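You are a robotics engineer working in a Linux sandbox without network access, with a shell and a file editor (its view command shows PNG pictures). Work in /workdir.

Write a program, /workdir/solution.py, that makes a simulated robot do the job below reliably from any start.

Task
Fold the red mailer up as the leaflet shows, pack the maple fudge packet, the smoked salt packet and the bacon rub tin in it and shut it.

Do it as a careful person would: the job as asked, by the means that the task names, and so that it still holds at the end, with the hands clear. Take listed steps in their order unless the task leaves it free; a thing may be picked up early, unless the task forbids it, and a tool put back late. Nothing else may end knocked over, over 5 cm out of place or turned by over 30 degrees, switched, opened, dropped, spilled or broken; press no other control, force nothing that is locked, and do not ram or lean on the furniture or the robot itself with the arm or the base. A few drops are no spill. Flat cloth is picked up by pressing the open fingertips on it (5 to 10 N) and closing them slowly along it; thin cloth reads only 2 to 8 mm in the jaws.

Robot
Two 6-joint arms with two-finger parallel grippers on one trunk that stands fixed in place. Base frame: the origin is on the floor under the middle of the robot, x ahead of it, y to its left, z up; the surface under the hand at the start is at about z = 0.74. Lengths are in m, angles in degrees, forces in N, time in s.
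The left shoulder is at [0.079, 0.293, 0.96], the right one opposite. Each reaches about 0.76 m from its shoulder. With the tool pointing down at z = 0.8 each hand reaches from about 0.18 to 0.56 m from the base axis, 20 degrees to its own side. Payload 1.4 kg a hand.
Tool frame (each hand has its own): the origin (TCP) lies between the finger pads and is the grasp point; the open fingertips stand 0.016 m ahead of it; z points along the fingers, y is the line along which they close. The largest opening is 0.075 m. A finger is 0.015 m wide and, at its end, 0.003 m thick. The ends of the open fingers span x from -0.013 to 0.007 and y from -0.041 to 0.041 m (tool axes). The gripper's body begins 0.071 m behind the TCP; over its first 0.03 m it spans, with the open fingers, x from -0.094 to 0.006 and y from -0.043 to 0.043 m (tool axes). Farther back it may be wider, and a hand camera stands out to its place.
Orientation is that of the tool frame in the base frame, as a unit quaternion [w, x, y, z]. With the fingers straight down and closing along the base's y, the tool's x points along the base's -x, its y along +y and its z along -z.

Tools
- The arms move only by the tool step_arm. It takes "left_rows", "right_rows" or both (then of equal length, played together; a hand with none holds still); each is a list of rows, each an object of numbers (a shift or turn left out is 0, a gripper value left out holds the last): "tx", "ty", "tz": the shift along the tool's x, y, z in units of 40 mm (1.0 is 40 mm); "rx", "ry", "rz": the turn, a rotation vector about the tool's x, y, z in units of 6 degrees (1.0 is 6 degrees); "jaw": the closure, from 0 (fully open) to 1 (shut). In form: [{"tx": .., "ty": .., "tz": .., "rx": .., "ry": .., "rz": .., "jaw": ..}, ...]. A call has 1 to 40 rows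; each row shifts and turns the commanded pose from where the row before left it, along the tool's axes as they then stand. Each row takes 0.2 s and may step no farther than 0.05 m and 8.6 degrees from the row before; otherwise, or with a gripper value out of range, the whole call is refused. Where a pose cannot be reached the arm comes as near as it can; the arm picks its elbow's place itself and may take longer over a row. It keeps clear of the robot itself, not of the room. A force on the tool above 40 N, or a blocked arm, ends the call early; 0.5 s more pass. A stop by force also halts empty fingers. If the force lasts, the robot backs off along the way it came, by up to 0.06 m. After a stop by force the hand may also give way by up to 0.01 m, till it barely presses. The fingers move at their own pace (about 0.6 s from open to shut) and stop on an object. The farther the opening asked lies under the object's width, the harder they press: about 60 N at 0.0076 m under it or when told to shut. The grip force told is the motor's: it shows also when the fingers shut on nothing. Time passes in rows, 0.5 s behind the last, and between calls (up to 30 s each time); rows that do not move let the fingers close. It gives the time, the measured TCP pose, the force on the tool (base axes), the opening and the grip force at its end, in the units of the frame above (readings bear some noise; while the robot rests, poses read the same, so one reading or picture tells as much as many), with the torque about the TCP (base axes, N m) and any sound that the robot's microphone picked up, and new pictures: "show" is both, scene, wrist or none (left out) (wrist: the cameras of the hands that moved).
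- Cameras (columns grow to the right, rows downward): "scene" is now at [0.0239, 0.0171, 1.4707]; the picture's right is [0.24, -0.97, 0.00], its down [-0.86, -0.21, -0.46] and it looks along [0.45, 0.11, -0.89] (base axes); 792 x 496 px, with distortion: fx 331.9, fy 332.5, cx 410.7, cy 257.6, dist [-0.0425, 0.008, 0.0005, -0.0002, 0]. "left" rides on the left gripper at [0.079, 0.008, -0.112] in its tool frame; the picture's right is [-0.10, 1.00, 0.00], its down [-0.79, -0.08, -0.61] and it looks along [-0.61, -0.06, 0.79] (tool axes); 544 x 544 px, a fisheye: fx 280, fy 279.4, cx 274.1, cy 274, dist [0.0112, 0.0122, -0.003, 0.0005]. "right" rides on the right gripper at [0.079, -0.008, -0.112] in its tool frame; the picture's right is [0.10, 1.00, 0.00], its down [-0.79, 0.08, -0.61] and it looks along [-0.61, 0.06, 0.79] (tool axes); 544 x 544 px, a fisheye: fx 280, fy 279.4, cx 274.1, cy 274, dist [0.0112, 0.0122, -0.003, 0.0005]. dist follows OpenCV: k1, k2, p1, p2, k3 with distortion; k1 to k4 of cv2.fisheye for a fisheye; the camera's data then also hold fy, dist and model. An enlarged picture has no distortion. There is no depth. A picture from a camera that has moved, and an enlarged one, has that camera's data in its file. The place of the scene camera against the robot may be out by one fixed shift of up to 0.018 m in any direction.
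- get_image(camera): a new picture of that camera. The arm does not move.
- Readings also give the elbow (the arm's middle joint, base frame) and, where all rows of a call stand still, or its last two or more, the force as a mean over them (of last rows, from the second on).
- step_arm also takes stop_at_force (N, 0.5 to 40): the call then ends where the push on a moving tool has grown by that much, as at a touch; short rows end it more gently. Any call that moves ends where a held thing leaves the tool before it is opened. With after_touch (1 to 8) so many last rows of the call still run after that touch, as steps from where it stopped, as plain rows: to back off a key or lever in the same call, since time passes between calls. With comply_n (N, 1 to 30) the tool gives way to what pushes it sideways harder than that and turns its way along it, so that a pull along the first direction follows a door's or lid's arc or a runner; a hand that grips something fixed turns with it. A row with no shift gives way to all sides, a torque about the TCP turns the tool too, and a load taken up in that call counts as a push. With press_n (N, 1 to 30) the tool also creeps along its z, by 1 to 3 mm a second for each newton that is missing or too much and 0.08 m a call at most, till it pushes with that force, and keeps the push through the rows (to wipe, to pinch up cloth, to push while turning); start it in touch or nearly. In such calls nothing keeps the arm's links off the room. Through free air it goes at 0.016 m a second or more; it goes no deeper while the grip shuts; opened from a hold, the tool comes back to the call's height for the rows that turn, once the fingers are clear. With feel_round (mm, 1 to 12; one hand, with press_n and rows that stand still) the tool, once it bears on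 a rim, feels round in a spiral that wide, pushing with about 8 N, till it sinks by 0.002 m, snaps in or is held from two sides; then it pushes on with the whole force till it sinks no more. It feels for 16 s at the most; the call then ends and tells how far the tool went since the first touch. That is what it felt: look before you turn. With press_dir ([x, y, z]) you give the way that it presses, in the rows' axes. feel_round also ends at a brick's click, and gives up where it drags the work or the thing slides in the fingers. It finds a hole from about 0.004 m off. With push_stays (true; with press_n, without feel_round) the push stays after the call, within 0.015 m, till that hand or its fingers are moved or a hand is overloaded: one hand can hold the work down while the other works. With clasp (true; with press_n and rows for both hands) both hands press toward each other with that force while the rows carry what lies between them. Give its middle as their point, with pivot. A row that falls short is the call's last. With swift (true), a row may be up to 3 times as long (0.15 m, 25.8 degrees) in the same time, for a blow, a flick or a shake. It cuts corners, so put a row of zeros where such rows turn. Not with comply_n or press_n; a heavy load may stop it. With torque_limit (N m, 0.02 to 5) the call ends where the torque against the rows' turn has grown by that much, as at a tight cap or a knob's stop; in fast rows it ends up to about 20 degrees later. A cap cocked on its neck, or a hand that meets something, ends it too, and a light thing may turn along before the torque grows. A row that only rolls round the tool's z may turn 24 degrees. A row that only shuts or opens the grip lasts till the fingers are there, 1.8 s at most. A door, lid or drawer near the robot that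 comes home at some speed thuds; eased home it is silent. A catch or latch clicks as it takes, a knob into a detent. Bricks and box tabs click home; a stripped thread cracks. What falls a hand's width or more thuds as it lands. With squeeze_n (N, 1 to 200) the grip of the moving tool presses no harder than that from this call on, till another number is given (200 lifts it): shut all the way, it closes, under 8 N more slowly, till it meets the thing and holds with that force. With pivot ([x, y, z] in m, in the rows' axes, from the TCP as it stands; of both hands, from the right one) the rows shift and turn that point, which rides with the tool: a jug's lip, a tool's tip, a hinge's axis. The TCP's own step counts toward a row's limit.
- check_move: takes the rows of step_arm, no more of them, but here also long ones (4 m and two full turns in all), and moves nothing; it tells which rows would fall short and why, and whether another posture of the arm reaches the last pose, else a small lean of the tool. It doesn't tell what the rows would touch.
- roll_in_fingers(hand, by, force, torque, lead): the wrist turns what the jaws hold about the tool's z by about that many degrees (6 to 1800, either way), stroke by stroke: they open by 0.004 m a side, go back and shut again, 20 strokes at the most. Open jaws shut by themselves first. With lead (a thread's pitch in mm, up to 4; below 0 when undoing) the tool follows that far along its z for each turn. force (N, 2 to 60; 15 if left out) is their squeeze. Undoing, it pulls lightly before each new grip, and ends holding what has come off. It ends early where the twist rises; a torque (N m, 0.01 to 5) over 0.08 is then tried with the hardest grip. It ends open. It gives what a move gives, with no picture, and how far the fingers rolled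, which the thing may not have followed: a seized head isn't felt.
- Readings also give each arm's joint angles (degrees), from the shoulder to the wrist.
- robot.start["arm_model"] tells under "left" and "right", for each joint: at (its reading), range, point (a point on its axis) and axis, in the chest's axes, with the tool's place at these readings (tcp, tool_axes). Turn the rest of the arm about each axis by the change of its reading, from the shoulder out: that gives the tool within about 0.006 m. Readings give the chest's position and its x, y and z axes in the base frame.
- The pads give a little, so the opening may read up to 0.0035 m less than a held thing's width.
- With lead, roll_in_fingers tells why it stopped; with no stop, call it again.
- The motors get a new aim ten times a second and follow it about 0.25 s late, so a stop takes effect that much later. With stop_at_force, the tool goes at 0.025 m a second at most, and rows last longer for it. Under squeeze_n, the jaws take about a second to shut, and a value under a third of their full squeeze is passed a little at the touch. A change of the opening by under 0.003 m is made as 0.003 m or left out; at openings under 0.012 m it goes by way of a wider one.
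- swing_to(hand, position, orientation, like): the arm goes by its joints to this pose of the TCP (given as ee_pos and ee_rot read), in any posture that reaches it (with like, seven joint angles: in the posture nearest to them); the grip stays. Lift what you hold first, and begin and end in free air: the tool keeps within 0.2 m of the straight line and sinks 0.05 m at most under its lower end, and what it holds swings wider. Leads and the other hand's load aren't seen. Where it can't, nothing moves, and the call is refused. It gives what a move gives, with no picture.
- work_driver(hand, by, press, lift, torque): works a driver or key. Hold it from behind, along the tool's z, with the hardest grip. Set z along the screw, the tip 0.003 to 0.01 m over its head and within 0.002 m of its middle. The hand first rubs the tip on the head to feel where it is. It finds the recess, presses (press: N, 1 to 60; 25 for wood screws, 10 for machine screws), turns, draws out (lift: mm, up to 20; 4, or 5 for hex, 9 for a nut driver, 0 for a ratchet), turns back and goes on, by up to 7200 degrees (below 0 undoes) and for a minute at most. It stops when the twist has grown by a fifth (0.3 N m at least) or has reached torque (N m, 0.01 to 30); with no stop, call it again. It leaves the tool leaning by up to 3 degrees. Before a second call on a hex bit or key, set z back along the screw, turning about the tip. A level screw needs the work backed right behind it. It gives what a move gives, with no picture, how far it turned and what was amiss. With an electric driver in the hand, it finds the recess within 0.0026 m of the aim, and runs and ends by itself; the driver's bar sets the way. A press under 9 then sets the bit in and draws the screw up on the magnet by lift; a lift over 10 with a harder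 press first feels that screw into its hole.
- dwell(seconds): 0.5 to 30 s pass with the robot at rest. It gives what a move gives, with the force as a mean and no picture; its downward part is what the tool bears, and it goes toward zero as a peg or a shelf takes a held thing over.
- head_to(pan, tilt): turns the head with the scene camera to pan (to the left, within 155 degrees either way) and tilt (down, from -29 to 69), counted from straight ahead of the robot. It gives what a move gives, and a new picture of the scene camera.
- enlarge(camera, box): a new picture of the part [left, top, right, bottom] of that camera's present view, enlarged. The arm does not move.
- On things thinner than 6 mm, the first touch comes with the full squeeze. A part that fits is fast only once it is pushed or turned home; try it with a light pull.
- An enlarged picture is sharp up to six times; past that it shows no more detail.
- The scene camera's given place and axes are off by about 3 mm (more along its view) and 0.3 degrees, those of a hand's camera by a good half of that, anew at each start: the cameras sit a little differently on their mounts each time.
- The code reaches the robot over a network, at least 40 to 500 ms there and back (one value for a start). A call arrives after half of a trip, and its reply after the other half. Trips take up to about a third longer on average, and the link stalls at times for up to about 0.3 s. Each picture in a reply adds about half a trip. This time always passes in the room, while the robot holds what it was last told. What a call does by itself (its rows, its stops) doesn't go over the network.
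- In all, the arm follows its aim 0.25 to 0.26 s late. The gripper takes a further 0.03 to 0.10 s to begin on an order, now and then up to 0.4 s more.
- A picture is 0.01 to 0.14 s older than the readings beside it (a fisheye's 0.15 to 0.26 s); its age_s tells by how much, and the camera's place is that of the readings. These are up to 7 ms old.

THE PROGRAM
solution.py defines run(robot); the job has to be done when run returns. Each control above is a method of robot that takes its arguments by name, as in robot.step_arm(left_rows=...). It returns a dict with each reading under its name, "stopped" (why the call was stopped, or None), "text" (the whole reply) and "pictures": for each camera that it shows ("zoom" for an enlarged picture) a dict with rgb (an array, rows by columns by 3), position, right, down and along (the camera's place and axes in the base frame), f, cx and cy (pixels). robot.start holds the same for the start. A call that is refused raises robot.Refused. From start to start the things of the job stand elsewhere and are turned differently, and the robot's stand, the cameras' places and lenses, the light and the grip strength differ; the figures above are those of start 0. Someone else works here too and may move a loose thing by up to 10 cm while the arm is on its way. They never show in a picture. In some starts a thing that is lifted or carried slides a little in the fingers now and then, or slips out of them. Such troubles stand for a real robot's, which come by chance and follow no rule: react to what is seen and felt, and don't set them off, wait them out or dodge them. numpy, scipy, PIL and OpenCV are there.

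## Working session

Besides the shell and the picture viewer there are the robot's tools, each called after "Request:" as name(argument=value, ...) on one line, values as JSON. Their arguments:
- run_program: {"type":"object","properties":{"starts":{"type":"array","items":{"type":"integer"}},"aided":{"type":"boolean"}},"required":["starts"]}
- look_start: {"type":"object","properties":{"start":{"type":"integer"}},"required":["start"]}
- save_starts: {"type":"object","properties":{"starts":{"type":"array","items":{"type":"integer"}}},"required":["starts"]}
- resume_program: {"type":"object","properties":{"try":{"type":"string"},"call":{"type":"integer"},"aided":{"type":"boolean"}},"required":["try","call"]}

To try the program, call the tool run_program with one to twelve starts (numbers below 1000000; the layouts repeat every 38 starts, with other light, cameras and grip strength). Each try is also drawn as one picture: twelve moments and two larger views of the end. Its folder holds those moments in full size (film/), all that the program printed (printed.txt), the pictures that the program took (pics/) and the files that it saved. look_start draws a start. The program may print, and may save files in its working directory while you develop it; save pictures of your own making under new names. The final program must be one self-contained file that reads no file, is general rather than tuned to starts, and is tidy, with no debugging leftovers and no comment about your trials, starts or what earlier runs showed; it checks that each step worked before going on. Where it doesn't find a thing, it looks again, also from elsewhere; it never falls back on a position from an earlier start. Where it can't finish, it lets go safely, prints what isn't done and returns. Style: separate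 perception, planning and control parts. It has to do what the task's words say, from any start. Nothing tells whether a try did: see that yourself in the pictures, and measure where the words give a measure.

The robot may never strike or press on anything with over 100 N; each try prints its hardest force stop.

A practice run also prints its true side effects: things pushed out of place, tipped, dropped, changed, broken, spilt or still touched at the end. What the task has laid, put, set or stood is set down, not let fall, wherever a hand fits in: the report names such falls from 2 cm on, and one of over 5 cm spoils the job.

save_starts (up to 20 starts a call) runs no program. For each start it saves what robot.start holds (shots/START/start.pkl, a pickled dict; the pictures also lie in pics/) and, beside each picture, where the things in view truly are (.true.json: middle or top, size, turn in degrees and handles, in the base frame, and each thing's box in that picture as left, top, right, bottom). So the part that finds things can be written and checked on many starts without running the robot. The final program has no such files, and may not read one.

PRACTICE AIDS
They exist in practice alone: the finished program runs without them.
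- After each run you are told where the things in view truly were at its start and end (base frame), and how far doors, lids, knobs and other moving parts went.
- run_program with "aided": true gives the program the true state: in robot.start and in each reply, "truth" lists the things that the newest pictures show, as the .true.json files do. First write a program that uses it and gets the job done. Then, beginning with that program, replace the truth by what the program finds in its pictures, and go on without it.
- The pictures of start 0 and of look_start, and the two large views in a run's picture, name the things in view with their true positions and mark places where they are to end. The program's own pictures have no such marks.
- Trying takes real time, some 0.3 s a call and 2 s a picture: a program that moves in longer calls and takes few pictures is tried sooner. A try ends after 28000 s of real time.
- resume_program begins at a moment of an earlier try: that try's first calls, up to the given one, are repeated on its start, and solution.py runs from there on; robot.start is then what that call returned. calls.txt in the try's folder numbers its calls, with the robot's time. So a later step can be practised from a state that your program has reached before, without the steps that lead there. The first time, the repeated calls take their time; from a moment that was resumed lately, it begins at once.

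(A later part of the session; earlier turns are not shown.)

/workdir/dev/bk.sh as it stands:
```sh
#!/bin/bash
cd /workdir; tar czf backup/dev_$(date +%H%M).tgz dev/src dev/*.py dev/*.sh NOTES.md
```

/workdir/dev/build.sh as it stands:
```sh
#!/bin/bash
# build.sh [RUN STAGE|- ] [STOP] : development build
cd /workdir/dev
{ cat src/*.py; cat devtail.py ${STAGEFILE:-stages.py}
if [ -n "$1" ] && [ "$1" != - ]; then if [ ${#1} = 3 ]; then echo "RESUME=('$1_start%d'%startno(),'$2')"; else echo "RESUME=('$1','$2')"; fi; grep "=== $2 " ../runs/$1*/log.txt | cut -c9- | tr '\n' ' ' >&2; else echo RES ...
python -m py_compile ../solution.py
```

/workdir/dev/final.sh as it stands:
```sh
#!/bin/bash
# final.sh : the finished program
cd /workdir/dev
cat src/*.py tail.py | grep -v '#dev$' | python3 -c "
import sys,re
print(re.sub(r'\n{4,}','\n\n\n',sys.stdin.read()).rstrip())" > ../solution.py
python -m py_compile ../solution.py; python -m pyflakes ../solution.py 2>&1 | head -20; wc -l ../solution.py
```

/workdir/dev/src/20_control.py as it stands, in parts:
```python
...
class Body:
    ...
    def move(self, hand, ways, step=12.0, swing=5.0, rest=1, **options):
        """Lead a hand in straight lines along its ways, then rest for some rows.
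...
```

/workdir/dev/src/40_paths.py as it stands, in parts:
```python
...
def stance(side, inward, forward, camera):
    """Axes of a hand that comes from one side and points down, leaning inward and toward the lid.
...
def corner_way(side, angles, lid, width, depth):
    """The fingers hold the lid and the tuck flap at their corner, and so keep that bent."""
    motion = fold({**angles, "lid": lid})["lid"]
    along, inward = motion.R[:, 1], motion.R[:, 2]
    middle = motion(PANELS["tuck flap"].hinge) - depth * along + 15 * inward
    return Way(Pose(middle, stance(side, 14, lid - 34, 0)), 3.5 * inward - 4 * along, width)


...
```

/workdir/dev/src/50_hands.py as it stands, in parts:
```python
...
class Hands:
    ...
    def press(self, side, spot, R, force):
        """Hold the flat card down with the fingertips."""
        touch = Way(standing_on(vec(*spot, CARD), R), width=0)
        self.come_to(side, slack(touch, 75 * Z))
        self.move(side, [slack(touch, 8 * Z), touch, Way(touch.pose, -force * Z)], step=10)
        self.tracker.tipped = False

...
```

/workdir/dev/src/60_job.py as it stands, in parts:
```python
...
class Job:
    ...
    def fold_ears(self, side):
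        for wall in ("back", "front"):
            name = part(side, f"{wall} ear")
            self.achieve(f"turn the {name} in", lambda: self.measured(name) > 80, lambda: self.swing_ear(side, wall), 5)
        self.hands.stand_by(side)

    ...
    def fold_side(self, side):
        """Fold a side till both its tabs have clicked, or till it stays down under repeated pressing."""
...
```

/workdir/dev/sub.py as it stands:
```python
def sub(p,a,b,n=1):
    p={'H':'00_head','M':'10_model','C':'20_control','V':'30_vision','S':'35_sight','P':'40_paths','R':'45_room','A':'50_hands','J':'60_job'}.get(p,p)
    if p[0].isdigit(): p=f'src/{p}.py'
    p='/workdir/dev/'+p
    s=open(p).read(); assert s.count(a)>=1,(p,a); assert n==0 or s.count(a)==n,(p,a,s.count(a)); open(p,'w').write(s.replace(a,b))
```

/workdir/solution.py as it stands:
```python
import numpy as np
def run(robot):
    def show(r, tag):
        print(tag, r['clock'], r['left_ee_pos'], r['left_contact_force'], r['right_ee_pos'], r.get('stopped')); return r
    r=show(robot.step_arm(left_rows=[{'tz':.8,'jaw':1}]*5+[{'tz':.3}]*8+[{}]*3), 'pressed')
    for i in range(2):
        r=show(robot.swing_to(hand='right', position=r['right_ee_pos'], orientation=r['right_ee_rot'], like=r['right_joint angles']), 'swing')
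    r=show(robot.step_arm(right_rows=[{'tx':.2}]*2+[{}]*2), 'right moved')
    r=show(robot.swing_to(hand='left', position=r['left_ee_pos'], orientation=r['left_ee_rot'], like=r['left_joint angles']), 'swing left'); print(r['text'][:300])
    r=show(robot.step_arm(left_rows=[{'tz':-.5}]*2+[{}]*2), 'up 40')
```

```bash
cd /workdir/dev && cat > ed5.py <<'EOF'
from sub import sub
sub('J',"hands.press(-side, (-side * 35, -4), stance(-side, 15, 15, 0), 8)","hands.press(-side, (-side * 42, -4), stance(-side, 28, 15, 0), 8)")
sub('J',"""            self.hands.move(side, [corner_way(side, angles, 39, *grip) for grip in grips], step=4, rest=4, squeeze_n=200)
""","""            ways = [corner_way(side, angles, 39, *grip) for grip in grips]
            self.hands.move(side, ways, step=4, rest=4, squeeze_n=200)
""")
EOF
python ed5.py; ./bk.sh; ./final.sh; awk 'length>120' ../solution.py; ls stages*.py; cat stages.py; cat devtail.py; cat bl.sh
```

```text
python3.13: No module named pyflakes
2544 ../solution.py
stages.py
stages_bite.py
stages_front.py
NOTES=True
STAGES=[('survey',Job.survey),('front',Job.fold_front_wall),('back',Job.fold_back_wall),('ears_l',lambda J:J.fold_ears(LEFT)),('ears_r',lambda J:J.fold_ears(RIGHT)),
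 ('side_r',lambda J:J.fold_side(RIGHT)),('side_l',lambda J:J.fold_side(LEFT)),('pack',Job.pack),('wings',Job.fold_wings),('flaps',Job.fold_tuck),('shut',Job.shut)]
# ---------------------------------------------------------------- development harness
import os, sys, pickle, time, re, traceback, io
np.set_printoptions(precision=0, suppress=True, linewidth=200)
def variant(): return int(re.search(r'start(\d+)', os.path.basename(os.getcwd())).group(1)) // 38
def abbr(n): return ''.join(w[0] for w in n.split())
class Proxy:
    def __init__(s, robot):
        s._r, s.start, s.Refused, s.calls, s.truth, s.clock = robot, robot.start, robot.Refused, 0, {}, 0
        s._see(robot.start)
    def _see(s, r):
        s.clock = r.get('clock', s.clock)
        if 'left_width' in r: s.last = r
        if r.get('pictures'): s.fresh = set()
        for t in r.get('truth', []): s.truth[t['name'].replace('red mailer ', '')] = t; s.fresh.add(t['name'].replace('red mailer ', ''))
    fresh = set()
    def __getattr__(s, n):
        f = getattr(s._r, n)
        def g(**kw):
            s.calls += 1; r = f(**kw); s._see(r)
            for l in r['text'].split('\n'):
                if re.search('sound|heard|leant|click|thud|out of reach', l): print('   TEXT', s.calls, l[:220])
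            if r.get('stopped'): print('   STOPPED', s.calls, where(), r['stopped'][:70], r['left_contact_force'], r['right_contact_force'])
            if n in ('get_image', 'enlarge') and JOB:
                J = JOB[0]; d = dict(list(r['pictures'].values())[0]); d['rgb'] = cv2.imencode('.jpg', d['rgb'], [1, 97, cv2.IMWRITE_JPEG_SAMPLING_FACTOR, 0x111111])[1]
                pickle.dump(dict(camera=kw['camera'], data=d, state=state_of(J), truth=dict(s.truth), fresh=s.fresh, where=where()), open(f'p{s.calls:03d}.pkl', 'wb'))
            return r
        return g
def where():
    return '>'.join(f'{f.name}' for f in traceback.extract_stack() if hasattr(Job, f.name) and f.name not in ('achieve', '__init__') or hasattr(Hands, f.name) and f.name != '__init__')[-60:]
JOB = []; MISSED = {}; AT = None
def state_of(J):
    o = dict(tipped=J.tracker.tipped, state=J.tracker.state.copy(), cover=J.tracker.cover.copy(), arms={}, calls=J.robot.calls)
    for h, a in J.body.arms.items():
        o['arms'][h] = {k: ((v.p, v.R) if isinstance(v, Pose) else v) for k, v in vars(a).items() if k != 'chain'}
    o['items'] = {i.name: (p.p, p.R) for i, p in J.sight.items.items()}
    return o
def set_state(J, o):
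    J.tracker.state, J.tracker.cover, J.robot.calls, J.tracker.tipped = o['state'], o['cover'], o['calls'], o.get('tipped', False)
    for h, a in J.body.arms.items():
        for k, v in o['arms'][h].items(): setattr(a, k, Pose(*v) if isinstance(v, tuple) else v)
    J.sight.items = {i: Pose(*o['items'][i.name]) for i in ITEMS if i.name in o['items']}
    J.sight.table = Table.__new__(Table); vars(J.sight.table).update(o['table'])
    J.packed = set(ITEMS) if RESUME[1] in ('pack', 'wings', 'flaps') else set()
    J.hands.holder = o['holder']; J.hands.grip = J.HOLDING_GRIPS[o['holder']] if o['grip'] else None
def true_angles(J): return {n: t['now'] for n, t in J.robot.truth.items() if n in PANELS and 'now' in t}
SHOWN = {}
def say(J, tag): print(f'[{J.robot.calls} {J.robot.clock:.0f}s] {tag}')
def changes(J):
    o = []
    for n, v in sorted(true_angles(J).items(), key=lambda t: CREASES.index(t[0])):
        if abs(v - SHOWN.get(n, 0)) > 2.5: SHOWN[n] = v; o.append(f'{abbr(n)}={v:.0f}')
    m = J.robot.truth.get('red mailer')
    if m:
        now = vec(m['centre'][0] * 1000, m['centre'][1] * 1000, m['yaw'], m['tilt'])
        if np.abs(now - SHOWN.get('place', 0)).max() > 3.5: SHOWN['place'] = now; o.append(f'at{now}')
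    return ' '.join(o)
def note(J, tag):
    if J.robot.truth and J.sight.overview and NOTES:
        J.sight.mailer_picture()
        if J.tracker.angles['right inner wall'] > 50 and J.tracker.angles['left inner wall'] > 50:
            J.sight.close_up(J.tracker.place(np.array([[-70, -40, 90], [70, 30, 150.]])))
    P = J.tracker.place; s = ''
    for h, a in J.body.arms.items():
        e = P.R.T @ (a.pose.p - a.goal.p)
        if norm(e) > (13 if a.load[2] < -9 else 6): s += f' {h[0]}err{e}'
    say(J, f'  {tag}: {changes(J)}{s}')
def item_note(J, item):
    P = J.tracker.place.inverse() @ J.sight.items[item]; s = f'  {item.name} at {P.p[:2]} {P.yaw:.0f}'
    t, m = J.robot.truth.get(item.name), J.robot.truth.get('red mailer')
    if t and m and norm(P.p) < 120:
        T = Pose.flat(m['centre'][0] * 1000, m['centre'][1] * 1000, m['yaw']).inverse() @ Pose.flat(t['centre'][0] * 1000, t['centre'][1] * 1000, t['yaw'])
        s += f' TRUE {T.p[:2]} {T.yaw:.0f} z{t["centre"][2] * 1000 - 740:.0f} tilt {t.get("tilt", 0):.0f}'
    say(J, s)
Job.note, Job.say, Job.item_note = note, say, item_note
_measure = Sight.measure
def measure(s, *creases):
    _measure(s, *creases); J = JOB[0]; T = true_angles(J)
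    bad = [f'{abbr(n)}~{J.angle(n):.0f}' + (f'(TRUE {T[n]:.0f})' if n in J.robot.fresh and abs(J.angle(n) - T[n]) > 6 else '') for n in CREASES
           if n in creases or n in T and n in J.robot.fresh and abs(J.angle(n) - T[n]) > 9]
    c = changes(J)
    if bad or c: say(J, f'  measured {" ".join(bad)}{" tipped" * J.tracker.tipped} | {c}')
Sight.measure = measure
_check = Sight.check_item
def check_item(s, item, picture, *a):
    r = _check(s, item, picture, *a); J = JOB[0]
    if not r:
        print('   check_item failed', J.robot.calls, item.name, picture.camera, round(fit_item(picture, s.tracker.spheres(), item, s.items[item].p)[1], 2))
        t, m = J.robot.truth.get(item.name), J.robot.truth.get('red mailer')
        if t and m and picture.camera == 'scene' and norm(vec(*t['centre']) - m['centre']) < .085: print('   CHEAT'); return True
    return r
Sight.check_item = check_item
_fit = Tracker.fit
def fit(s, p, *a):
    r = _fit(s, p, *a)
    if s.share < .6: print('   fit', JOB[0].robot.calls, p.camera, round(s.share, 2), where()[-30:])
    return r
Tracker.fit = fit
_solve = Arm.solve
def solve(s, pose, q=None):
    q, m = _solve(s, pose, q)
    if m > 3 and sys._getframe(1).f_code.co_name.startswith('rows') and MISSED.get(JOB[0].robot.calls, 0) + 10 < m + 9:
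        MISSED[JOB[0].robot.calls] = m + 30; print('   MISS', s.name, round(m), pose.p.round(), np.degrees(q).round(), where()[-40:])
    return q, m
Arm.solve = solve
def checkpoint(J, name):
    pickle.dump(dict(state_of(J), start={k: v for k, v in J.first.items() if k != 'pictures'}, overview=J.sight.overview.data, truth=J.robot.truth, table=vars(J.sight.table),
                     holder=J.hands.holder, grip=J.hands.grip is not None), open(f'c_{name}.pkl', 'wb'))
    print('===', name, 'call', J.robot.calls)
def run(robot):
    sys.stdout = open('log.txt', 'w', buffering=1); t0 = time.time()
    robot = Proxy(robot); stages = list(STAGES)
    if RESUME:
        o = pickle.load(open(f'/workdir/runs/{RESUME[0]}/c_{RESUME[1]}.pkl', 'rb')); robot.start = o['start']; robot.truth = o['truth']
    J = Job(robot); J.first = robot.start; JOB.append(J)
    if RESUME:
        set_state(J, o); J.sight.overview = Picture('scene', o['overview'])
        stages = stages[[n for n, f in stages].index(RESUME[1]) + 1:]
        if AT:
            p = pickle.load(open(f'/workdir/runs/{RESUME[0]}/p{AT:03d}.pkl', 'rb')); set_state(J, {**o, **p['state']}); robot.truth = p['truth']
    try:
        for n, f in stages:
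            f(J); checkpoint(J, n)
            if n == STOP: break
    except Failure as e: print('FAILURE', e)
    except Exception: traceback.print_exc(file=sys.stdout)
    note(J, f'end real {time.time() - t0:.0f} cpu {time.process_time():.0f}')

def startno(): return int(re.search(r'start(\d+)', os.path.basename(os.getcwd())).group(1))
for d in "$@"; do echo "## $d"; sed '/=== front/q' ../runs/$d/log.txt | grep "bite\|bitten\|rolled\|STOP\|While\|Error" | sed 's/^\[[0-9]* [0-9]*s\] *//; s/bitten/B/; s/rolled [^:]*:/R/; s/ [lr]err.*//; s/lag \[[^]]*\]//; s/STOPPED.*/STOP/; s/ at\[.*//; s/bite grip/G/; s/bite /| /; s/  */ /g' | tr '\n' ' ' | sed 's/  */ /g'; echo; done
```

```bash
cd /workdir/dev && cat > stages_late.py <<'EOF'
NOTES=False
def late(f):
    def g(J):
        global NOTES
        NOTES=True; f(J)
    return g
STAGES=[('survey',Job.survey),('front',Job.fold_front_wall),('back',Job.fold_back_wall),('ears_l',lambda J:J.fold_ears(LEFT)),('ears_r',lambda J:J.fold_ears(RIGHT)),
 ('side_r',lambda J:J.fold_side(RIGHT)),('side_l',lambda J:J.fold_side(LEFT)),('pack',Job.pack),('wings',Job.fold_wings),('flaps',Job.fold_tuck),('shut',late(Job.shut))]
EOF
timeout 300 python mock.py 0 5 2>&1 | tail -12; STAGEFILE=stages_late.py ./build.sh - - ; tail -3 ../solution.py
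```

```text
   journey left 1 -2 [170.  24.]
   journey right 1 -1 [170.  24.]
   journey left 2 -2 [21. 19.]
   journey left 1 -6 [ 42. 170.]
   journey right 2 -2 [21. 20.]
   journey right 1 -5 [ 42. 170.]
   journey left 2 -1 [21. 17.]
   journey left 1 -2 [ 43. 170.]
   journey left 1 -1 [170.  12.]
   journey left 1 -2 [ 26. 170.]
   hold_down [0. 0. 0.]
end 283 calls 903s cpu 7
 ('side_r',lambda J:J.fold_side(RIGHT)),('side_l',lambda J:J.fold_side(LEFT)),('pack',Job.pack),('wings',Job.fold_wings),('flaps',Job.fold_tuck),('shut',late(Job.shut))]
RESUME=None
STOP=''
```

Request:
run_program(starts=[760,771,793,800,801,802], aided=true)

```text
start 760: the program ran to its end; ended at 1194 s after 490 calls; force stops 0; side effects: none; picture: runs/080_start760/film.png
truly, at the start (base frame, m): red mailer middle [0.306, -0.05, 0.741], turned -80.0 degrees; maple fudge packet middle [0.357, 0.304, 0.749], turned 168.0 degrees; red mailer inside top [0.31, -0.049, 0.743], turned -80.0 degrees; smoked salt packet middle [0.566, 0.141, 0.749], turned 49.0 degrees; bacon rub tin middle [0.506, -0.276, 0.749], turned 109.0 degrees; red mailer right outer wall middle [0.329, -0.178, 0.741], turned to -0.0 degrees (shut 90.0, open 0.0); red mailer front wall middle [0.219, -0.066, 0.741], turned to -0.0 degrees (shut 90.0, open 0.0); red mailer back wall middle [0.393, -0.034, 0.741], turned to -0.0 degrees (shut 90.0, open 0.0); red mailer right front ear middle [0.242, -0.184, 0.741], turned to -0.0 degrees (shut 90.0, open 0.0); red mailer right back ear middle [0.412, -0.153, 0.741], turned to 0.0 degrees (shut 90.0, open 0.0); red mailer right wall top middle [0.335, -0.212, 0.741], turned to 0.0 degrees (shut 90.0, open 0.0); red mailer right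 inner wall middle [0.341, -0.246, 0.741], turned to 0.0 degrees (shut 90.0, open 0.0); red mailer left outer wall middle [0.283, 0.078, 0.741], turned to -0.0 degrees (shut 90.0, open 0.0); red mailer left wall top middle [0.276, 0.112, 0.741], turned to 0.0 degrees (shut 90.0, open 0.0); red mailer left inner wall middle [0.27, 0.146, 0.741], turned to 0.0 degrees (shut 90.0, open 0.0); red mailer lid middle [0.477, -0.019, 0.741], turned to -0.0 degrees (shut 90.0, open 0.0)
truly, at the end (base frame, m): copper coil middle [0.329, 0.569, 0.757], turned -90.0 degrees; coil rest middle [0.329, 0.569, 0.747], turned -90.0 degrees; large drip ring middle [0.329, -0.674, 0.746], turned -90.0 degrees; coil carrier middle [0.514, 0.569, 0.752], turned -78.0 degrees; red mailer left wall top middle [0.406, 0.088, 0.805], turned to 90.2 degrees (shut 90.0, open 0.0); red mailer left front ear middle [0.375, 0.089, 0.772], turned to 89.5 degrees (shut 90.0, open 0.0); red mailer right wall top middle [0.396, -0.102, 0.805], turned to 81.3 degrees (shut 90.0, open 0.0); red mailer left outer wall middle [0.407, 0.091, 0.773], turned to 89.6 degrees (shut 90.0, open 0.0); red mailer left inner wall middle [0.406, 0.084, 0.773], turned to 89.1 degrees (shut 90.0, open 0.0); red mailer left lid wing middle [0.407, 0.077, 0.779], turned to 94.8 degrees (shut 90.0, open 0.0); red mailer right outer wall middle [0.396, -0.106, 0.773], turned to 89.6 degrees (shut 90.0, open 0.0); red mailer right inner wall middle [0.397, -0.099, 0.775], turned to 98.0 degrees (shut 90.0, open 0.0); red mailer right lid wing middle [0.398, -0.091, 0.779], turned to 97.8 degrees (shut 90.0, open 0.0); pan support middle [0.509, -0.681, 0.767], turned -90.0 degrees; red mailer front wall middle [0.345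, -0.004, 0.773], turned to 89.4 degrees (shut 90.0, open 0.0); red mailer lid middle [0.402, -0.007, 0.802], turned to 91.5 degrees (shut 90.0, open 0.0)
truly, parts that move: red mailer right outer wall turns from 90 (shut) to 0 (open) degrees: -0 at the start, -0 to 90.4 on the way, 89.6 at the end; red mailer front wall turns from 90 (shut) to 0 (open) degrees: -0 at the start, -0 to 144.9 on the way, 89.4 at the end; red mailer back wall turns from 90 (shut) to 0 (open) degrees: -0 at the start, -0.2 to 150.9 on the way, 90.9 at the end; red mailer right front ear turns from 90 (shut) to 0 (open) degrees: -0 at the start, -19.3 to 161 on the way, 89.5 at the end; red mailer right back ear turns from 90 (shut) to 0 (open) degrees: 0 at the start, -38.2 to 164 on the way, 89.5 at the end; red mailer right wall top turns from 90 (shut) to 0 (open) degrees: 0 at the start, -0.1 to 89.3 on the way, 81.3 at the end; red mailer right inner wall turns from 90 (shut) to 0 (open) degrees: 0 at the start, -0.1 to 111 on the way, 98 at the end; red mailer left outer wall turns from 90 (shut) to 0 (open) degrees: -0 at the start, -0 to 90.4 on the way, 89.6 at the end

start 771: the program ran to its end; ended at 691 s after 292 calls; force stops 0; side effects: gift box front is still touched; picture: runs/080_start771/film.png
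truly, at the start (base frame, m): red mailer middle [0.364, 0.037, 0.741], turned -152.0 degrees; maple fudge packet middle [0.644, 0.078, 0.749], turned 46.0 degrees; red mailer inside top [0.366, 0.034, 0.743], turned -152.0 degrees; smoked salt packet middle [0.545, 0.285, 0.749], turned 71.0 degrees; bacon rub tin middle [0.229, -0.168, 0.749], turned 146.0 degrees; red mailer right outer wall middle [0.249, -0.023, 0.741], turned to -0.0 degrees (shut 90.0, open 0.0); red mailer right back ear middle [0.299, -0.095, 0.741], turned to 0.0 degrees (shut 90.0, open 0.0); red mailer right wall top middle [0.218, -0.04, 0.741], turned to 0.0 degrees (shut 90.0, open 0.0); red mailer right inner wall middle [0.188, -0.056, 0.741], turned to 0.0 degrees (shut 90.0, open 0.0); red mailer front wall middle [0.323, 0.115, 0.741], turned to 0.0 degrees (shut 90.0, open 0.0); red mailer right front ear middle [0.217, 0.058, 0.741], turned to -0.0 degrees (shut 90.0, open 0.0); red mailer right lid wing middle [0.348, -0.169, 0.741], turned to 0.0 degrees (shut 90.0, open 0.0); red mailer back wall middle [0.405, -0.04, 0.741], turned to -0.0 degrees (shut 90.0, open 0.0); red mailer left front ear middle [0.429, 0.17, 0.741], turned to -0.0 degrees (shut 90.0, open 0.0); red mailer lid middle [0.446, -0.117, 0.741], turned to -0.0 degrees (shut 90.0, open 0.0); red mailer left outer wall middle [0.479, 0.098, 0.741], turned to -0.0 degrees (shut 90.0, open 0.0)
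truly, at the end (base frame, m): red mailer middle [0.378, 0.0, 0.742], turned -96.0 degrees; maple fudge packet middle [0.639, 0.156, 0.749], turned 46.0 degrees; red mailer inside top [0.382, -0.001, 0.743], turned -96.0 degrees; smoked salt packet middle [0.556, 0.329, 0.749], turned 92.0 degrees; bacon rub tin middle [0.359, -0.355, 0.749], turned 135.0 degrees; red mailer left front ear middle [0.355, 0.095, 0.773], turned to 95.2 degrees (shut 90.0, open 0.0); red mailer front wall middle [0.321, 0.006, 0.773], turned to 88.0 degrees (shut 90.0, open 0.0); red mailer left back ear middle [0.422, 0.09, 0.774], turned to 90.2 degrees (shut 90.0, open 0.0); red mailer left outer wall middle [0.392, 0.129, 0.742], turned to 0.6 degrees (shut 90.0, open 0.0); red mailer back wall middle [0.437, -0.007, 0.773], turned to 84.4 degrees (shut 90.0, open 0.0); red mailer left wall top middle [0.395, 0.163, 0.742], turned to -0.4 degrees (shut 90.0, open 0.0); red mailer right front ear middle [0.336, -0.09, 0.773], turned to 93.1 degrees (shut 90.0, open 0.0); red mailer left inner wall middle [0.399, 0.198, 0.743], turned to 0.4 degrees (shut 90.0, open 0.0); red mailer left lid wing middle [0.473, 0.1, 0.855], turned to 0.4 degrees (shut 90.0, open 0.0); red mailer lid middle [0.462, -0.009, 0.855], turned to -17.6 degrees (shut 90.0, open 0.0); red mailer right back ear middle [0.403, -0.096, 0.774], turned to 94.9 degrees (shut 90.0, open 0.0)
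truly, parts that move: red mailer right outer wall turns from 90 (shut) to 0 (open) degrees: -0 at the start, -0 to 0.8 on the way, 0.2 at the end; red mailer right back ear turns from 90 (shut) to 0 (open) degrees: 0 at the start, -27.8 to 165.1 on the way, 94.9 at the end; red mailer right wall top turns from 90 (shut) to 0 (open) degrees: 0 at the start, -0.1 to 0.1 on the way, -0 at the end; red mailer right inner wall turns from 90 (shut) to 0 (open) degrees: 0 at the start, -0.1 to 0.1 on the way, -0 at the end; red mailer front wall turns from 90 (shut) to 0 (open) degrees: 0 at the start, 0 to 143.4 on the way, 88 at the end; red mailer right front ear turns from 90 (shut) to 0 (open) degrees: -0 at the start, -14.7 to 161.8 on the way, 93.1 at the end; red mailer right lid wing turns from 90 (shut) to 0 (open) degrees: 0 at the start, 0 to 27.5 on the way, 8.2 at the end; red mailer back wall turns from 90 (shut) to 0 (open) degrees: -0 at the start, -0.4 to 147.8 on the way, 84.4 at the end

start 793: the program ran to its end; ended at 1087 s after 495 calls; force stops 0; side effects: none; picture: runs/080_start793/film.png
truly, at the start (base frame, m): red mailer middle [0.29, 0.03, 0.741], turned -28.0 degrees; maple fudge packet middle [0.298, 0.35, 0.749], turned -15.0 degrees; red mailer inside top [0.292, 0.033, 0.743], turned -28.0 degrees; smoked salt packet middle [0.442, 0.374, 0.749], turned 152.0 degrees; bacon rub tin middle [0.234, -0.137, 0.749], turned -131.0 degrees; red mailer front wall middle [0.249, -0.048, 0.741], turned to 0.0 degrees (shut 90.0, open 0.0); red mailer back wall middle [0.332, 0.107, 0.741], turned to -0.0 degrees (shut 90.0, open 0.0); red mailer left lid wing middle [0.276, 0.236, 0.741], turned to 0.0 degrees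 (shut 90.0, open 0.0); red mailer left outer wall middle [0.176, 0.091, 0.741], turned to -0.0 degrees (shut 90.0, open 0.0); red mailer left front ear middle [0.144, 0.01, 0.741], turned to -0.0 degrees (shut 90.0, open 0.0); red mailer right outer wall middle [0.405, -0.032, 0.741], turned to -0.0 degrees (shut 90.0, open 0.0); red mailer right front ear middle [0.355, -0.103, 0.741], turned to -0.0 degrees (shut 90.0, open 0.0); red mailer lid middle [0.373, 0.184, 0.741], turned to -0.0 degrees (shut 90.0, open 0.0); red mailer left wall top middle [0.145, 0.108, 0.741], turned to -0.0 degrees (shut 90.0, open 0.0); red mailer left back ear middle [0.225, 0.163, 0.741], turned to 0.0 degrees (shut 90.0, open 0.0); red mailer tuck flap middle [0.412, 0.256, 0.741], turned to -0.0 degrees (shut 90.0, open 0.0)
truly, at the end (base frame, m): large drip ring middle [0.229, -0.524, 0.746], turned -90.0 degrees; pan support middle [0.409, -0.531, 0.767], turned -90.0 degrees; chrome bezel middle [0.269, -0.674, 0.744], turned -90.0 degrees; red mailer right wall top middle [0.391, -0.103, 0.805], turned to 87.4 degrees (shut 90.0, open 0.0); large flame cap middle [0.354, -0.671, 0.747], turned -90.0 degrees; red mailer right front ear middle [0.36, -0.103, 0.772], turned to 89.5 degrees (shut 90.0, open 0.0); red mailer left wall top middle [0.39, 0.087, 0.805], turned to 90.1 degrees (shut 90.0, open 0.0); red mailer right outer wall middle [0.391, -0.106, 0.773], turned to 89.6 degrees (shut 90.0, open 0.0); red mailer right inner wall middle [0.391, -0.099, 0.774], turned to 92.0 degrees (shut 90.0, open 0.0); red mailer left front ear middle [0.358, 0.087, 0.772], turned to 89.5 degrees (shut 90.0, open 0.0); red mailer right lid wing middle [0.392, -0.093, 0.779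], turned to 94.9 degrees (shut 90.0, open 0.0); red mailer left outer wall middle [0.39, 0.091, 0.773], turned to 89.6 degrees (shut 90.0, open 0.0); red mailer left inner wall middle [0.39, 0.084, 0.774], turned to 89.3 degrees (shut 90.0, open 0.0); red mailer left lid wing middle [0.391, 0.075, 0.779], turned to 99.5 degrees (shut 90.0, open 0.0); copper coil middle [0.229, 0.719, 0.757], turned -90.0 degrees; large burner head middle [0.454, -0.675, 0.75], turned -145.0 degrees
truly, parts that move: red mailer front wall turns from 90 (shut) to 0 (open) degrees: 0 at the start, 0 to 144.2 on the way, 89.4 at the end; red mailer back wall turns from 90 (shut) to 0 (open) degrees: -0 at the start, -0.3 to 149.5 on the way, 90.9 at the end; red mailer left lid wing turns from 90 (shut) to 0 (open) degrees: 0 at the start, 0 to 171.3 on the way, 99.5 at the end; red mailer left outer wall turns from 90 (shut) to 0 (open) degrees: -0 at the start, -0.2 to 90.4 on the way, 89.6 at the end; red mailer left front ear turns from 90 (shut) to 0 (open) degrees: -0 at the start, -17.4 to 164.7 on the way, 89.5 at the end; red mailer right outer wall turns from 90 (shut) to 0 (open) degrees: -0 at the start, -0 to 90 on the way, 89.6 at the end; red mailer right front ear turns from 90 (shut) to 0 (open) degrees: -0 at the start, -17.4 to 164.9 on the way, 89.5 at the end; red mailer lid turns from 90 (shut) to 0 (open) degrees: -0 at the start, -17.6 to 91.5 on the way, 91.5 at the end

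start 800: the program ran to its end; ended at 1114 s after 437 calls; force stops 1, the hardest at 40 N; side effects: none; picture: runs/080_start800/film.png
truly, at the start (base frame, m): red mailer middle [0.304, -0.14, 0.741], turned -10.0 degrees; maple fudge packet middle [0.493, 0.182, 0.749], turned 163.0 degrees; red mailer inside top [0.304, -0.136, 0.743], turned -10.0 degrees; smoked salt packet middle [0.289, 0.262, 0.749], turned 85.0 degrees; bacon rub tin middle [0.309, -0.41, 0.749], turned -166.0 degrees; red mailer tuck flap middle [0.347, 0.113, 0.741], turned to -0.0 degrees (shut 90.0, open 0.0); red mailer front wall middle [0.289, -0.227, 0.741], turned to 0.0 degrees (shut 90.0, open 0.0); red mailer lid middle [0.333, 0.032, 0.741], turned to -0.0 degrees (shut 90.0, open 0.0); red mailer right front ear middle [0.408, -0.246, 0.741], turned to -0.0 degrees (shut 90.0, open 0.0); red mailer right outer wall middle [0.432, -0.162, 0.741], turned to -0.0 degrees (shut 90.0, open 0.0); red mailer left lid wing middle [0.224, 0.05, 0.741], turned to 0.0 degrees (shut 90.0, open 0.0); red mailer right wall top middle [0.466, -0.168, 0.741], turned to 0.0 degrees (shut 90.0, open 0.0); red mailer right lid wing middle [0.442, 0.014, 0.741], turned to 0.0 degrees (shut 90.0, open 0.0); red mailer back wall middle [0.318, -0.053, 0.741], turned to -0.0 degrees (shut 90.0, open 0.0); red mailer right back ear middle [0.436, -0.075, 0.741], turned to 0.0 degrees (shut 90.0, open 0.0); red mailer left front ear middle [0.171, -0.206, 0.741], turned to -0.0 degrees (shut 90.0, open 0.0)
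truly, at the end (base frame, m): copper coil middle [0.229, 0.569, 0.757], turned -90.0 degrees; coil rest middle [0.229, 0.569, 0.747], turned -90.0 degrees; coil carrier middle [0.414, 0.569, 0.752], turned -78.0 degrees; large drip ring middle [0.229, -0.674, 0.746], turned -90.0 degrees; red mailer right wall top middle [0.391, -0.104, 0.805], turned to 87.6 degrees (shut 90.0, open 0.0); pan support middle [0.409, -0.681, 0.767], turned -90.0 degrees; red mailer left wall top middle [0.399, 0.087, 0.805], turned to 89.5 degrees (shut 90.0, open 0.0); red mailer right outer wall middle [0.391, -0.107, 0.773], turned to 89.6 degrees (shut 90.0, open 0.0); red mailer right inner wall middle [0.392, -0.1, 0.774], turned to 91.7 degrees (shut 90.0, open 0.0); red mailer left outer wall middle [0.399, 0.09, 0.773], turned to 89.6 degrees (shut 90.0, open 0.0); red mailer right lid wing middle [0.393, -0.093, 0.779], turned to 95.7 degrees (shut 90.0, open 0.0); red mailer left inner wall middle [0.399, 0.083, 0.774], turned to 89.9 degrees (shut 90.0, open 0.0); red mailer left lid wing middle [0.4, 0.075, 0.779], turned to 98.5 degrees (shut 90.0, open 0.0); cooling fan middle [0.459, 0.714, 0.748], turned -84.0 degrees; red mailer lid middle [0.396, -0.008, 0.802], turned to 91.5 degrees (shut 90.0, open 0.0); red mailer front wall middle [0.338, -0.006, 0.773], turned to 89.4 degrees (shut 90.0, open 0.0)
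truly, parts that move: red mailer tuck flap turns from 90 (shut) to 0 (open) degrees: -0 at the start, -1 to 115.5 on the way, 88.1 at the end; red mailer front wall turns from 90 (shut) to 0 (open) degrees: 0 at the start, 0 to 144.9 on the way, 89.4 at the end; red mailer lid turns from 90 (shut) to 0 (open) degrees: -0 at the start, -16.3 to 91.5 on the way, 91.5 at the end; red mailer right front ear turns from 90 (shut) to 0 (open) degrees: -0 at the start, -19.1 to 164.9 on the way, 89.5 at the end; red mailer right outer wall turns from 90 (shut) to 0 (open) degrees: -0 at the start, -0 to 90 on the way, 89.6 at the end; red mailer left lid wing turns from 90 (shut) to 0 (open) degrees: 0 at the start, -0.3 to 168.4 on the way, 98.5 at the end; red mailer right wall top turns from 90 (shut) to 0 (open) degrees: 0 at the start, -0.1 to 96.3 on the way, 87.6 at the end; red mailer right lid wing turns from 90 (shut) to 0 (open) degrees: 0 at the start, 0 to 165.7 on the way, 95.7 at the end

start 801: the program ran to its end; ended at 1214 s after 499 calls; force stops 0; side effects: none; picture: runs/080_start801/film.png
truly, at the start (base frame, m): red mailer middle [0.26, -0.047, 0.741], turned -101.0 degrees; maple fudge packet middle [0.466, 0.19, 0.749], turned 156.0 degrees; red mailer inside top [0.264, -0.047, 0.743], turned -101.0 degrees; smoked salt packet middle [0.365, 0.312, 0.749], turned 177.0 degrees; bacon rub tin middle [0.388, -0.278, 0.749], turned 92.0 degrees; red mailer right back ear middle [0.322, -0.181, 0.741], turned to 0.0 degrees (shut 90.0, open 0.0); red mailer right lid wing middle [0.41, -0.189, 0.741], turned to 0.0 degrees (shut 90.0, open 0.0); red mailer left inner wall middle [0.298, 0.149, 0.741], turned to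 0.0 degrees (shut 90.0, open 0.0); red mailer left wall top middle [0.292, 0.115, 0.741], turned to 0.0 degrees (shut 90.0, open 0.0); red mailer back wall middle [0.346, -0.064, 0.741], turned to -0.0 degrees (shut 90.0, open 0.0); red mailer lid middle [0.431, -0.08, 0.741], turned to -0.0 degrees (shut 90.0, open 0.0); red mailer left outer wall middle [0.285, 0.081, 0.741], turned to -0.0 degrees (shut 90.0, open 0.0); red mailer right outer wall middle [0.235, -0.174, 0.741], turned to -0.0 degrees (shut 90.0, open 0.0); red mailer left back ear middle [0.368, 0.054, 0.741], turned to 0.0 degrees (shut 90.0, open 0.0); red mailer right wall top middle [0.228, -0.208, 0.741], turned to 0.0 degrees (shut 90.0, open 0.0); red mailer right inner wall middle [0.221, -0.242, 0.741], turned to 0.0 degrees (shut 90.0, open 0.0)
truly, at the end (base frame, m): copper coil middle [0.229, 0.619, 0.757], turned -90.0 degrees; coil rest middle [0.229, 0.619, 0.747], turned -90.0 degrees; large drip ring middle [0.229, -0.624, 0.746], turned -90.0 degrees; pan support middle [0.409, -0.631, 0.767], turned -90.0 degrees; coil carrier middle [0.414, 0.619, 0.752], turned -78.0 degrees; red mailer right wall top middle [0.391, -0.098, 0.805], turned to 88.8 degrees (shut 90.0, open 0.0); red mailer left wall top middle [0.392, 0.093, 0.804], turned to 93.5 degrees (shut 90.0, open 0.0); red mailer right front ear middle [0.359, -0.097, 0.772], turned to 89.5 degrees (shut 90.0, open 0.0); red mailer right outer wall middle [0.391, -0.101, 0.773], turned to 89.6 degrees (shut 90.0, open 0.0); red mailer left front ear middle [0.36, 0.093, 0.772], turned to 89.5 degrees (shut 90.0, open 0.0); red mailer right inner wall middle [0.391, -0.094, 0.774], turned to 90.6 degrees (shut 90.0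, open 0.0); red mailer left outer wall middle [0.392, 0.096, 0.773], turned to 89.6 degrees (shut 90.0, open 0.0); red mailer right lid wing middle [0.392, -0.086, 0.779], turned to 97.5 degrees (shut 90.0, open 0.0); red mailer left inner wall middle [0.392, 0.089, 0.773], turned to 85.8 degrees (shut 90.0, open 0.0); red mailer left lid wing middle [0.393, 0.083, 0.779], turned to 94.8 degrees (shut 90.0, open 0.0); large flame cap middle [0.354, -0.771, 0.747], turned -90.0 degrees
truly, parts that move: red mailer right back ear turns from 90 (shut) to 0 (open) degrees: 0 at the start, -30.6 to 161.2 on the way, 89.5 at the end; red mailer right lid wing turns from 90 (shut) to 0 (open) degrees: 0 at the start, 0 to 166.9 on the way, 97.5 at the end; red mailer left inner wall turns from 90 (shut) to 0 (open) degrees: 0 at the start, -0.2 to 106.7 on the way, 85.8 at the end; red mailer left wall top turns from 90 (shut) to 0 (open) degrees: 0 at the start, -0.5 to 97.9 on the way, 93.5 at the end; red mailer back wall turns from 90 (shut) to 0 (open) degrees: -0 at the start, -0.3 to 148.9 on the way, 90.9 at the end; red mailer lid turns from 90 (shut) to 0 (open) degrees: -0 at the start, -15.7 to 91.5 on the way, 91.5 at the end; red mailer left outer wall turns from 90 (shut) to 0 (open) degrees: -0 at the start, -0.1 to 90.4 on the way, 89.6 at the end; red mailer right outer wall turns from 90 (shut) to 0 (open) degrees: -0 at the start, -0 to 90.1 on the way, 89.6 at the end

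start 802: the program ran to its end; ended at 997 s after 454 calls; force stops 0; side effects: none; picture: runs/080_start802/film.png
truly, at the start (base frame, m): red mailer middle [0.46, 0.188, 0.741], turned -158.0 degrees; maple fudge packet middle [0.468, 0.418, 0.749], turned 5.0 degrees; red mailer inside top [0.461, 0.184, 0.743], turned -158.0 degrees; smoked salt packet middle [0.312, 0.341, 0.749], turned -152.0 degrees; bacon rub tin middle [0.336, -0.019, 0.749], turned -12.0 degrees; red mailer right inner wall middle [0.276, 0.112, 0.741], turned to 0.0 degrees (shut 90.0, open 0.0); red mailer right wall top middle [0.307, 0.125, 0.741], turned to 0.0 degrees (shut 90.0, open 0.0); red mailer right back ear middle [0.382, 0.062, 0.741], turned to 0.0 degrees (shut 90.0, open 0.0); red mailer right outer wall middle [0.34, 0.138, 0.741], turned to -0.0 degrees (shut 90.0, open 0.0); red mailer right lid wing middle [0.425, -0.016, 0.741], turned to 0.0 degrees (shut 90.0, open 0.0); red mailer right front ear middle [0.316, 0.222, 0.741], turned to -0.0 degrees (shut 90.0, open 0.0); red mailer front wall middle [0.426, 0.269, 0.741], turned to 0.0 degrees (shut 90.0, open 0.0); copper coil middle [0.329, 0.669, 0.757], turned -90.0 degrees; red mailer back wall middle [0.493, 0.106, 0.741], turned to -0.0 degrees (shut 90.0, open 0.0); coil rest middle [0.329, 0.669, 0.747], turned -90.0 degrees; red mailer lid middle [0.526, 0.026, 0.741], turned to -0.0 degrees (shut 90.0, open 0.0)
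truly, at the end (base frame, m): red mailer middle [0.401, 0.001, 0.741], turned -90.0 degrees; maple fudge packet middle [0.401, 0.057, 0.752], turned -2.0 degrees; large drip ring middle [0.329, -0.574, 0.746], turned -90.0 degrees; copper coil middle [0.329, 0.669, 0.757], turned -90.0 degrees; pan support middle [0.509, -0.581, 0.767], turned -90.0 degrees; coil rest middle [0.329, 0.669, 0.747], turned -90.0 degrees; red mailer right wall top middle [0.401, -0.094, 0.805], turned to 87.5 degrees (shut 90.0, open 0.0); red mailer left wall top middle [0.4, 0.097, 0.805], turned to 89.3 degrees (shut 90.0, open 0.0); red mailer left outer wall middle [0.4, 0.1, 0.773], turned to 89.6 degrees (shut 90.0, open 0.0); red mailer right outer wall middle [0.401, -0.097, 0.773], turned to 89.6 degrees (shut 90.0, open 0.0); red mailer left lid wing middle [0.399, 0.086, 0.786], turned to 95.7 degrees (shut 90.0, open 0.0); red mailer right lid wing middle [0.399, -0.083, 0.786], turned to 95.4 degrees (shut 90.0, open 0.0); red mailer left inner wall middle [0.4, 0.093, 0.774], turned to 90.1 degrees (shut 90.0, open 0.0); red mailer right inner wall middle [0.401, -0.09, 0.774], turned to 91.9 degrees (shut 90.0, open 0.0); chrome bezel middle [0.369, -0.724, 0.744], turned -90.0 degrees; coil carrier middle [0.514, 0.669, 0.752], turned -78.0 degrees
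truly, parts that move: red mailer right inner wall turns from 90 (shut) to 0 (open) degrees: 0 at the start, 0 to 109.7 on the way, 91.9 at the end; red mailer right wall top turns from 90 (shut) to 0 (open) degrees: 0 at the start, -0.1 to 90.1 on the way, 87.5 at the end; red mailer right back ear turns from 90 (shut) to 0 (open) degrees: 0 at the start, -27 to 160.5 on the way, 89.5 at the end; red mailer right outer wall turns from 90 (shut) to 0 (open) degrees: -0 at the start, -0 to 90 on the way, 89.6 at the end; red mailer right lid wing turns from 90 (shut) to 0 (open) degrees: 0 at the start, 0 to 164.2 on the way, 95.4 at the end; red mailer right front ear turns from 90 (shut) to 0 (open) degrees: -0 at the start, -16.4 to 160.6 on the way, 89.5 at the end; red mailer front wall turns from 90 (shut) to 0 (open) degrees: 0 at the start, 0 to 143.8 on the way, 89.4 at the end; red mailer back wall turns from 90 (shut) to 0 (open) degrees: -0 at the start, -0.3 to 147.5 on the way, 90.9 at the end
```

```bash
cd /workdir/dev; sed -n '/=== ears_l/,$p' ../runs/080_start771/log.txt | cut -c1-220 | head -70; echo ======; sed -n '/=== flaps/,$p' ../runs/080_start802/log.txt | cut -c1-220
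```

```text
=== ears_l call 219
[220 509s]   measured rbe~-13 | 
[220 509s] turn the right back ear in
[224 517s]   measured  | fw=85
   journey right 1 3 [ 79. -35.]
[240 547s]   measured rbe~59 | fw=88 rbe=57 at[401.  -2. -92.   0.]
[240 547s] turn the right back ear in
   journey right 1 -1 [-31.  46.]
[248 569s]   measured rbe~97 | bw=73 rbe=95
[249 569s]   measured rfe~-1 | 
[249 569s] turn the right front ear in
[257 588s]   measured rfe~93 | rfe=93
=== ears_r call 258
[259 592s]   measured bw~72 l~6 rlw~10 | 
[259 592s] straighten the lid
   journey right 1 2 [ 77. -29.]
[264 608s]   lid pinched: rlw=2 rerr[-4. -2. -5.]
[265 610s]   lid bent: bw=92 l=-18 at[391.  -3. -94.   1.] rerr[-1. -6. -4.]
   journey right 1 -2 [-35.  79.]
[270 624s]   measured bw~80 l~-7 rlw~8 | bw=79 l=-6 rlw=9
[270 624s] straighten the lid
   journey right 1 4 [ 77. -26.]
[275 641s]   lid pinched: rlw=2
[276 643s]   lid bent: bw=91 l=-27 at[382.  -1. -95.   1.]
   journey right 1 1 [-31.  79.]
[281 659s]   measured bw~81 l~-11 rlw~10 | bw=83 l=-13 rlw=8
[281 659s] straighten the lid
   journey right 1 -2 [ 77. -30.]
[286 674s]   lid pinched: rlw=3
[287 677s]   lid bent: fw=91 bw=92 l=-35
   journey right 1 -1 [-35.  79.]
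[292 691s]   measured bw~76(TRUE 84) l~-6(TRUE -18) rlw~13 | fw=88 bw=84 l=-18 rlw=8 at[378.   0. -96.   0.]
FAILURE could not straighten the lid
[292 691s]   end real 1706 cpu 63: 
======
=== flaps call 408
[408 888s] shut the lid
[414 903s]   tucked: bw=91 l=35 tf=119
[417 906s]   corner 41.2 33: l=30 tf=131
[418 906s]    seen True 88 36 121
   STOPPED 419 shut>lower_lid>grip_corner>move>move stopped in row 4 (right hand): the held thing left the tool; the comma [-0.7, 2.3, 2.2] [0.8, 0.0, 1.6]
[423 915s]   corner 32.0 28: tf=141 rerr[ 8.  5. -7.]
[424 915s]    seen True 88 37 133
[427 920s]   carried: l=66 rerr[ 7.  8. -0.]
[430 922s]   released: l=78 tf=100 rwt=88 rerr[ 7. -6. -9.]
[433 925s]   down: l=91 tf=88 rerr[ 8. -8. -8.]
[440 955s] side view 91 86 89 
[440 955s] shut the lid
[446 967s]   down:  rerr[ 21. -25.  -7.]
[451 991s] side view 92 84 91 l=85 tf=95
=== shut call 452
[454 996s]   end real 2471 cpu 70: 
```

View /workdir/runs/080_start771/film.png

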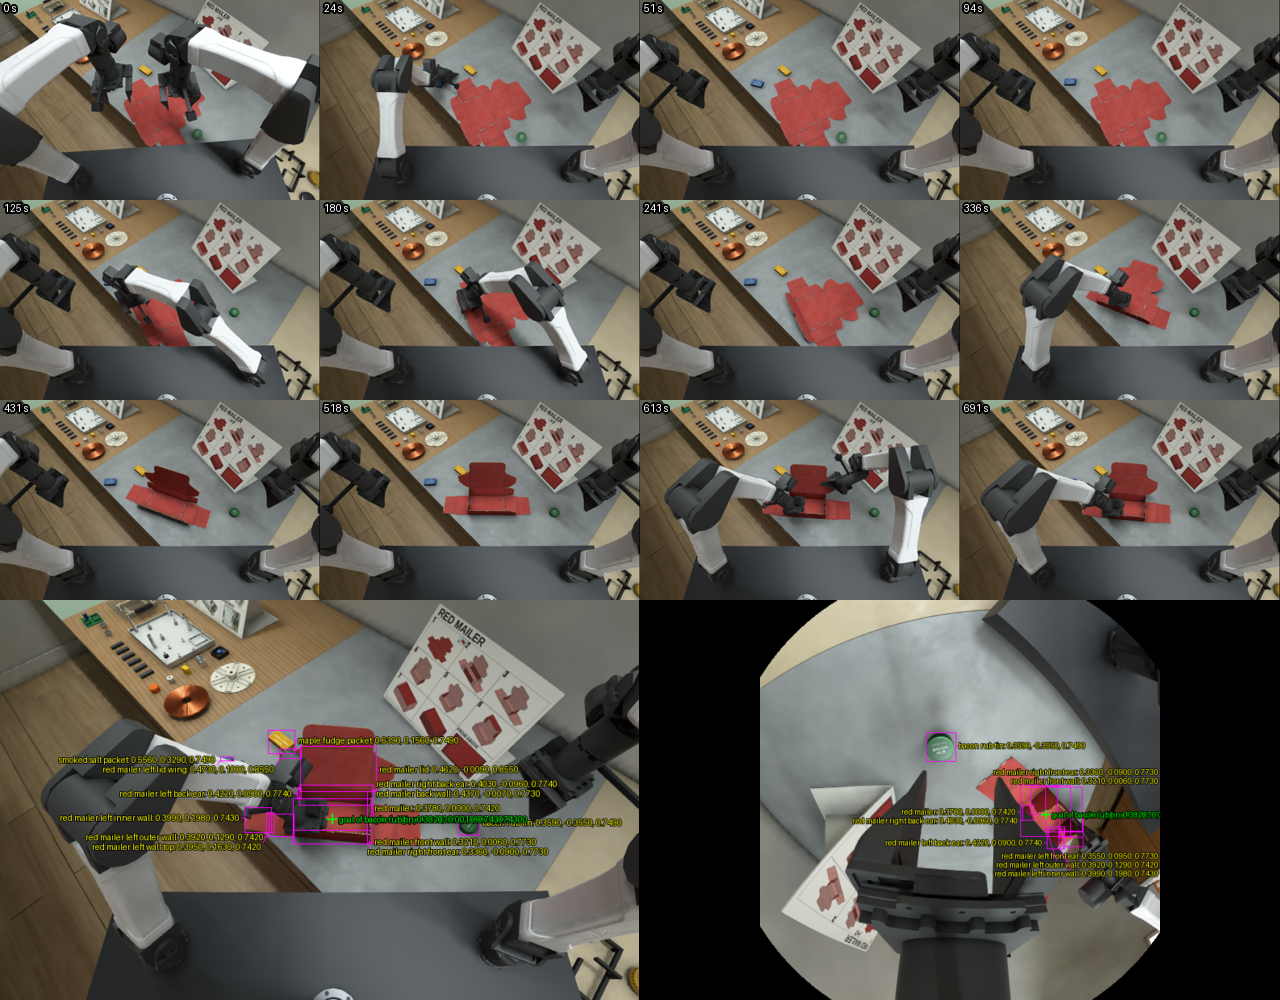

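```bash
cd /workdir/dev && for s in 760 793 800 801; do echo "#### $s"; sed -n '/=== flaps/,$p' ../runs/080_start$s/log.txt | cut -c1-200; done; grep -n "class Failure\|class Setback" -A2 src/*.py; uptime; nproc
```

```text
#### 760
=== flaps call 444
[444 1076s] shut the lid
[450 1093s]   tucked: l=50 tf=97 rerr[  2. -12.  -5.]
[453 1096s]   corner 42.5 33: tf=109 rerr[  2. -18.  -8.]
[454 1096s]    seen True 88 57 106
[457 1102s]   corner 36.6 33: tf=116 rerr[  6. -15.  -7.]
[458 1102s]    seen True 88 56 115
[461 1108s]   carried: l=80 rerr[ 6. -7. -7.]
[464 1111s]   released: l=86 tf=93 rerr[  6. -12. -15.]
[467 1115s]   down: l=92 tf=88 rerr[  8. -10.  -4.]
[474 1146s] side view 91 96 84 bw=91
[474 1146s] shut the lid
[480 1160s]   down:  rerr[ 13. -25.  -3.]
   OFF left [ 7. -1.  9.]
[487 1188s] side view 91 96 84 at[401.  -7. -93.   0.]
=== shut call 488
[490 1193s]   end real 2769 cpu 80: 
#### 793
=== flaps call 449
[449 978s] shut the lid
[455 995s]   tucked: bw=91 l=51 tf=94 rerr[  1. -10.  -6.]
[458 997s]   corner 42.3 33: tf=105 rerr[  2. -17.  -7.]
[459 997s]    seen True 88 55 101
[462 1001s]   corner 35.0 33: tf=115 rerr[  6. -16.  -8.]
[463 1001s]    seen True 88 57 111
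   STOPPED 464 shut>lower_lid>move>move stopped in row 11 (right hand): the held thing left the tool; the comm [0.2, 0.2, 2.3] [-0.7, 0.8, 1.4]
[468 1011s]   carried: l=83 rerr[  7.  -7. -13.]
[471 1013s]   released: tf=97 rwt=87 rerr[  6.  -7. -11.]
[474 1016s]   down: l=92 tf=88
[481 1045s] side view 92 90 88 
[481 1045s] shut the lid
[487 1058s]   down:  rerr[ 19. -21.  -6.]
[492 1082s] side view 91 87 89 
=== shut call 493
[495 1086s]   end real 2610 cpu 77: 
#### 800
=== flaps call 393
[393 995s] shut the lid
[399 1013s]   tucked: bw=91 l=36 tf=116
[402 1016s]   corner 43.5 33:  rerr[ 3. -7. -1.]
[403 1016s]    seen True 87 45 113
[406 1022s]   corner 35.0 32: l=45 rerr[  6. -11.  -2.]
[407 1022s]    seen True 88 51 112
[410 1029s]   carried: l=78 rerr[ 8. -6. -8.]
[413 1032s]   released: tf=99 rerr[  7.  -5. -10.]
[416 1036s]   down: l=92 tf=88
[423 1068s] side view 91 91 88 
[423 1068s] shut the lid
[429 1082s]   down:  rerr[ 21. -19.  -6.]
[434 1108s] side view 91 85 90 at[395.  -8. -92.   0.]
=== shut call 435
[437 1113s]   end real 2735 cpu 74: 
#### 801
=== flaps call 455
[455 1096s] shut the lid
[461 1114s]   tucked: bw=91 l=42 tf=115 at[388.  -3. -91.   0.]
[464 1117s]   corner 41.9 33:  rerr[  3. -11.  -4.]
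[465 1117s]    seen True 88 48 114
[468 1122s]   corner 34.7 32: l=48 rerr[  7. -13.  -2.]
[469 1122s]    seen True 89 51 113
[472 1128s]   carried: l=83 tf=112 rerr[  8. -12. -14.]
[475 1131s]   released: l=79 tf=99 rerr[  5.  -4. -10.]
[478 1135s]   down: l=92 tf=88 rerr[11. -9. -7.]
[485 1167s] side view 91 86 90 
[485 1167s] shut the lid
[491 1181s]   down:  rerr[ 17. -23.  -6.]
[496 1207s] side view 92 90 87 
=== shut call 497
[499 1213s]   end real 2912 cpu 82: 
src/00_head.py:22:class Failure(Exception):
src/00_head.py-23-    """The job cannot be finished."""
src/00_head.py-24-
--
src/00_head.py:26:class Setback(Failure):
src/00_head.py-27-    """A step went wrong and may be tried again."""
src/00_head.py-28-
 02:55:40 up 19:26,  0 users,  load average: 0.00, 0.00, 0.05
2
```

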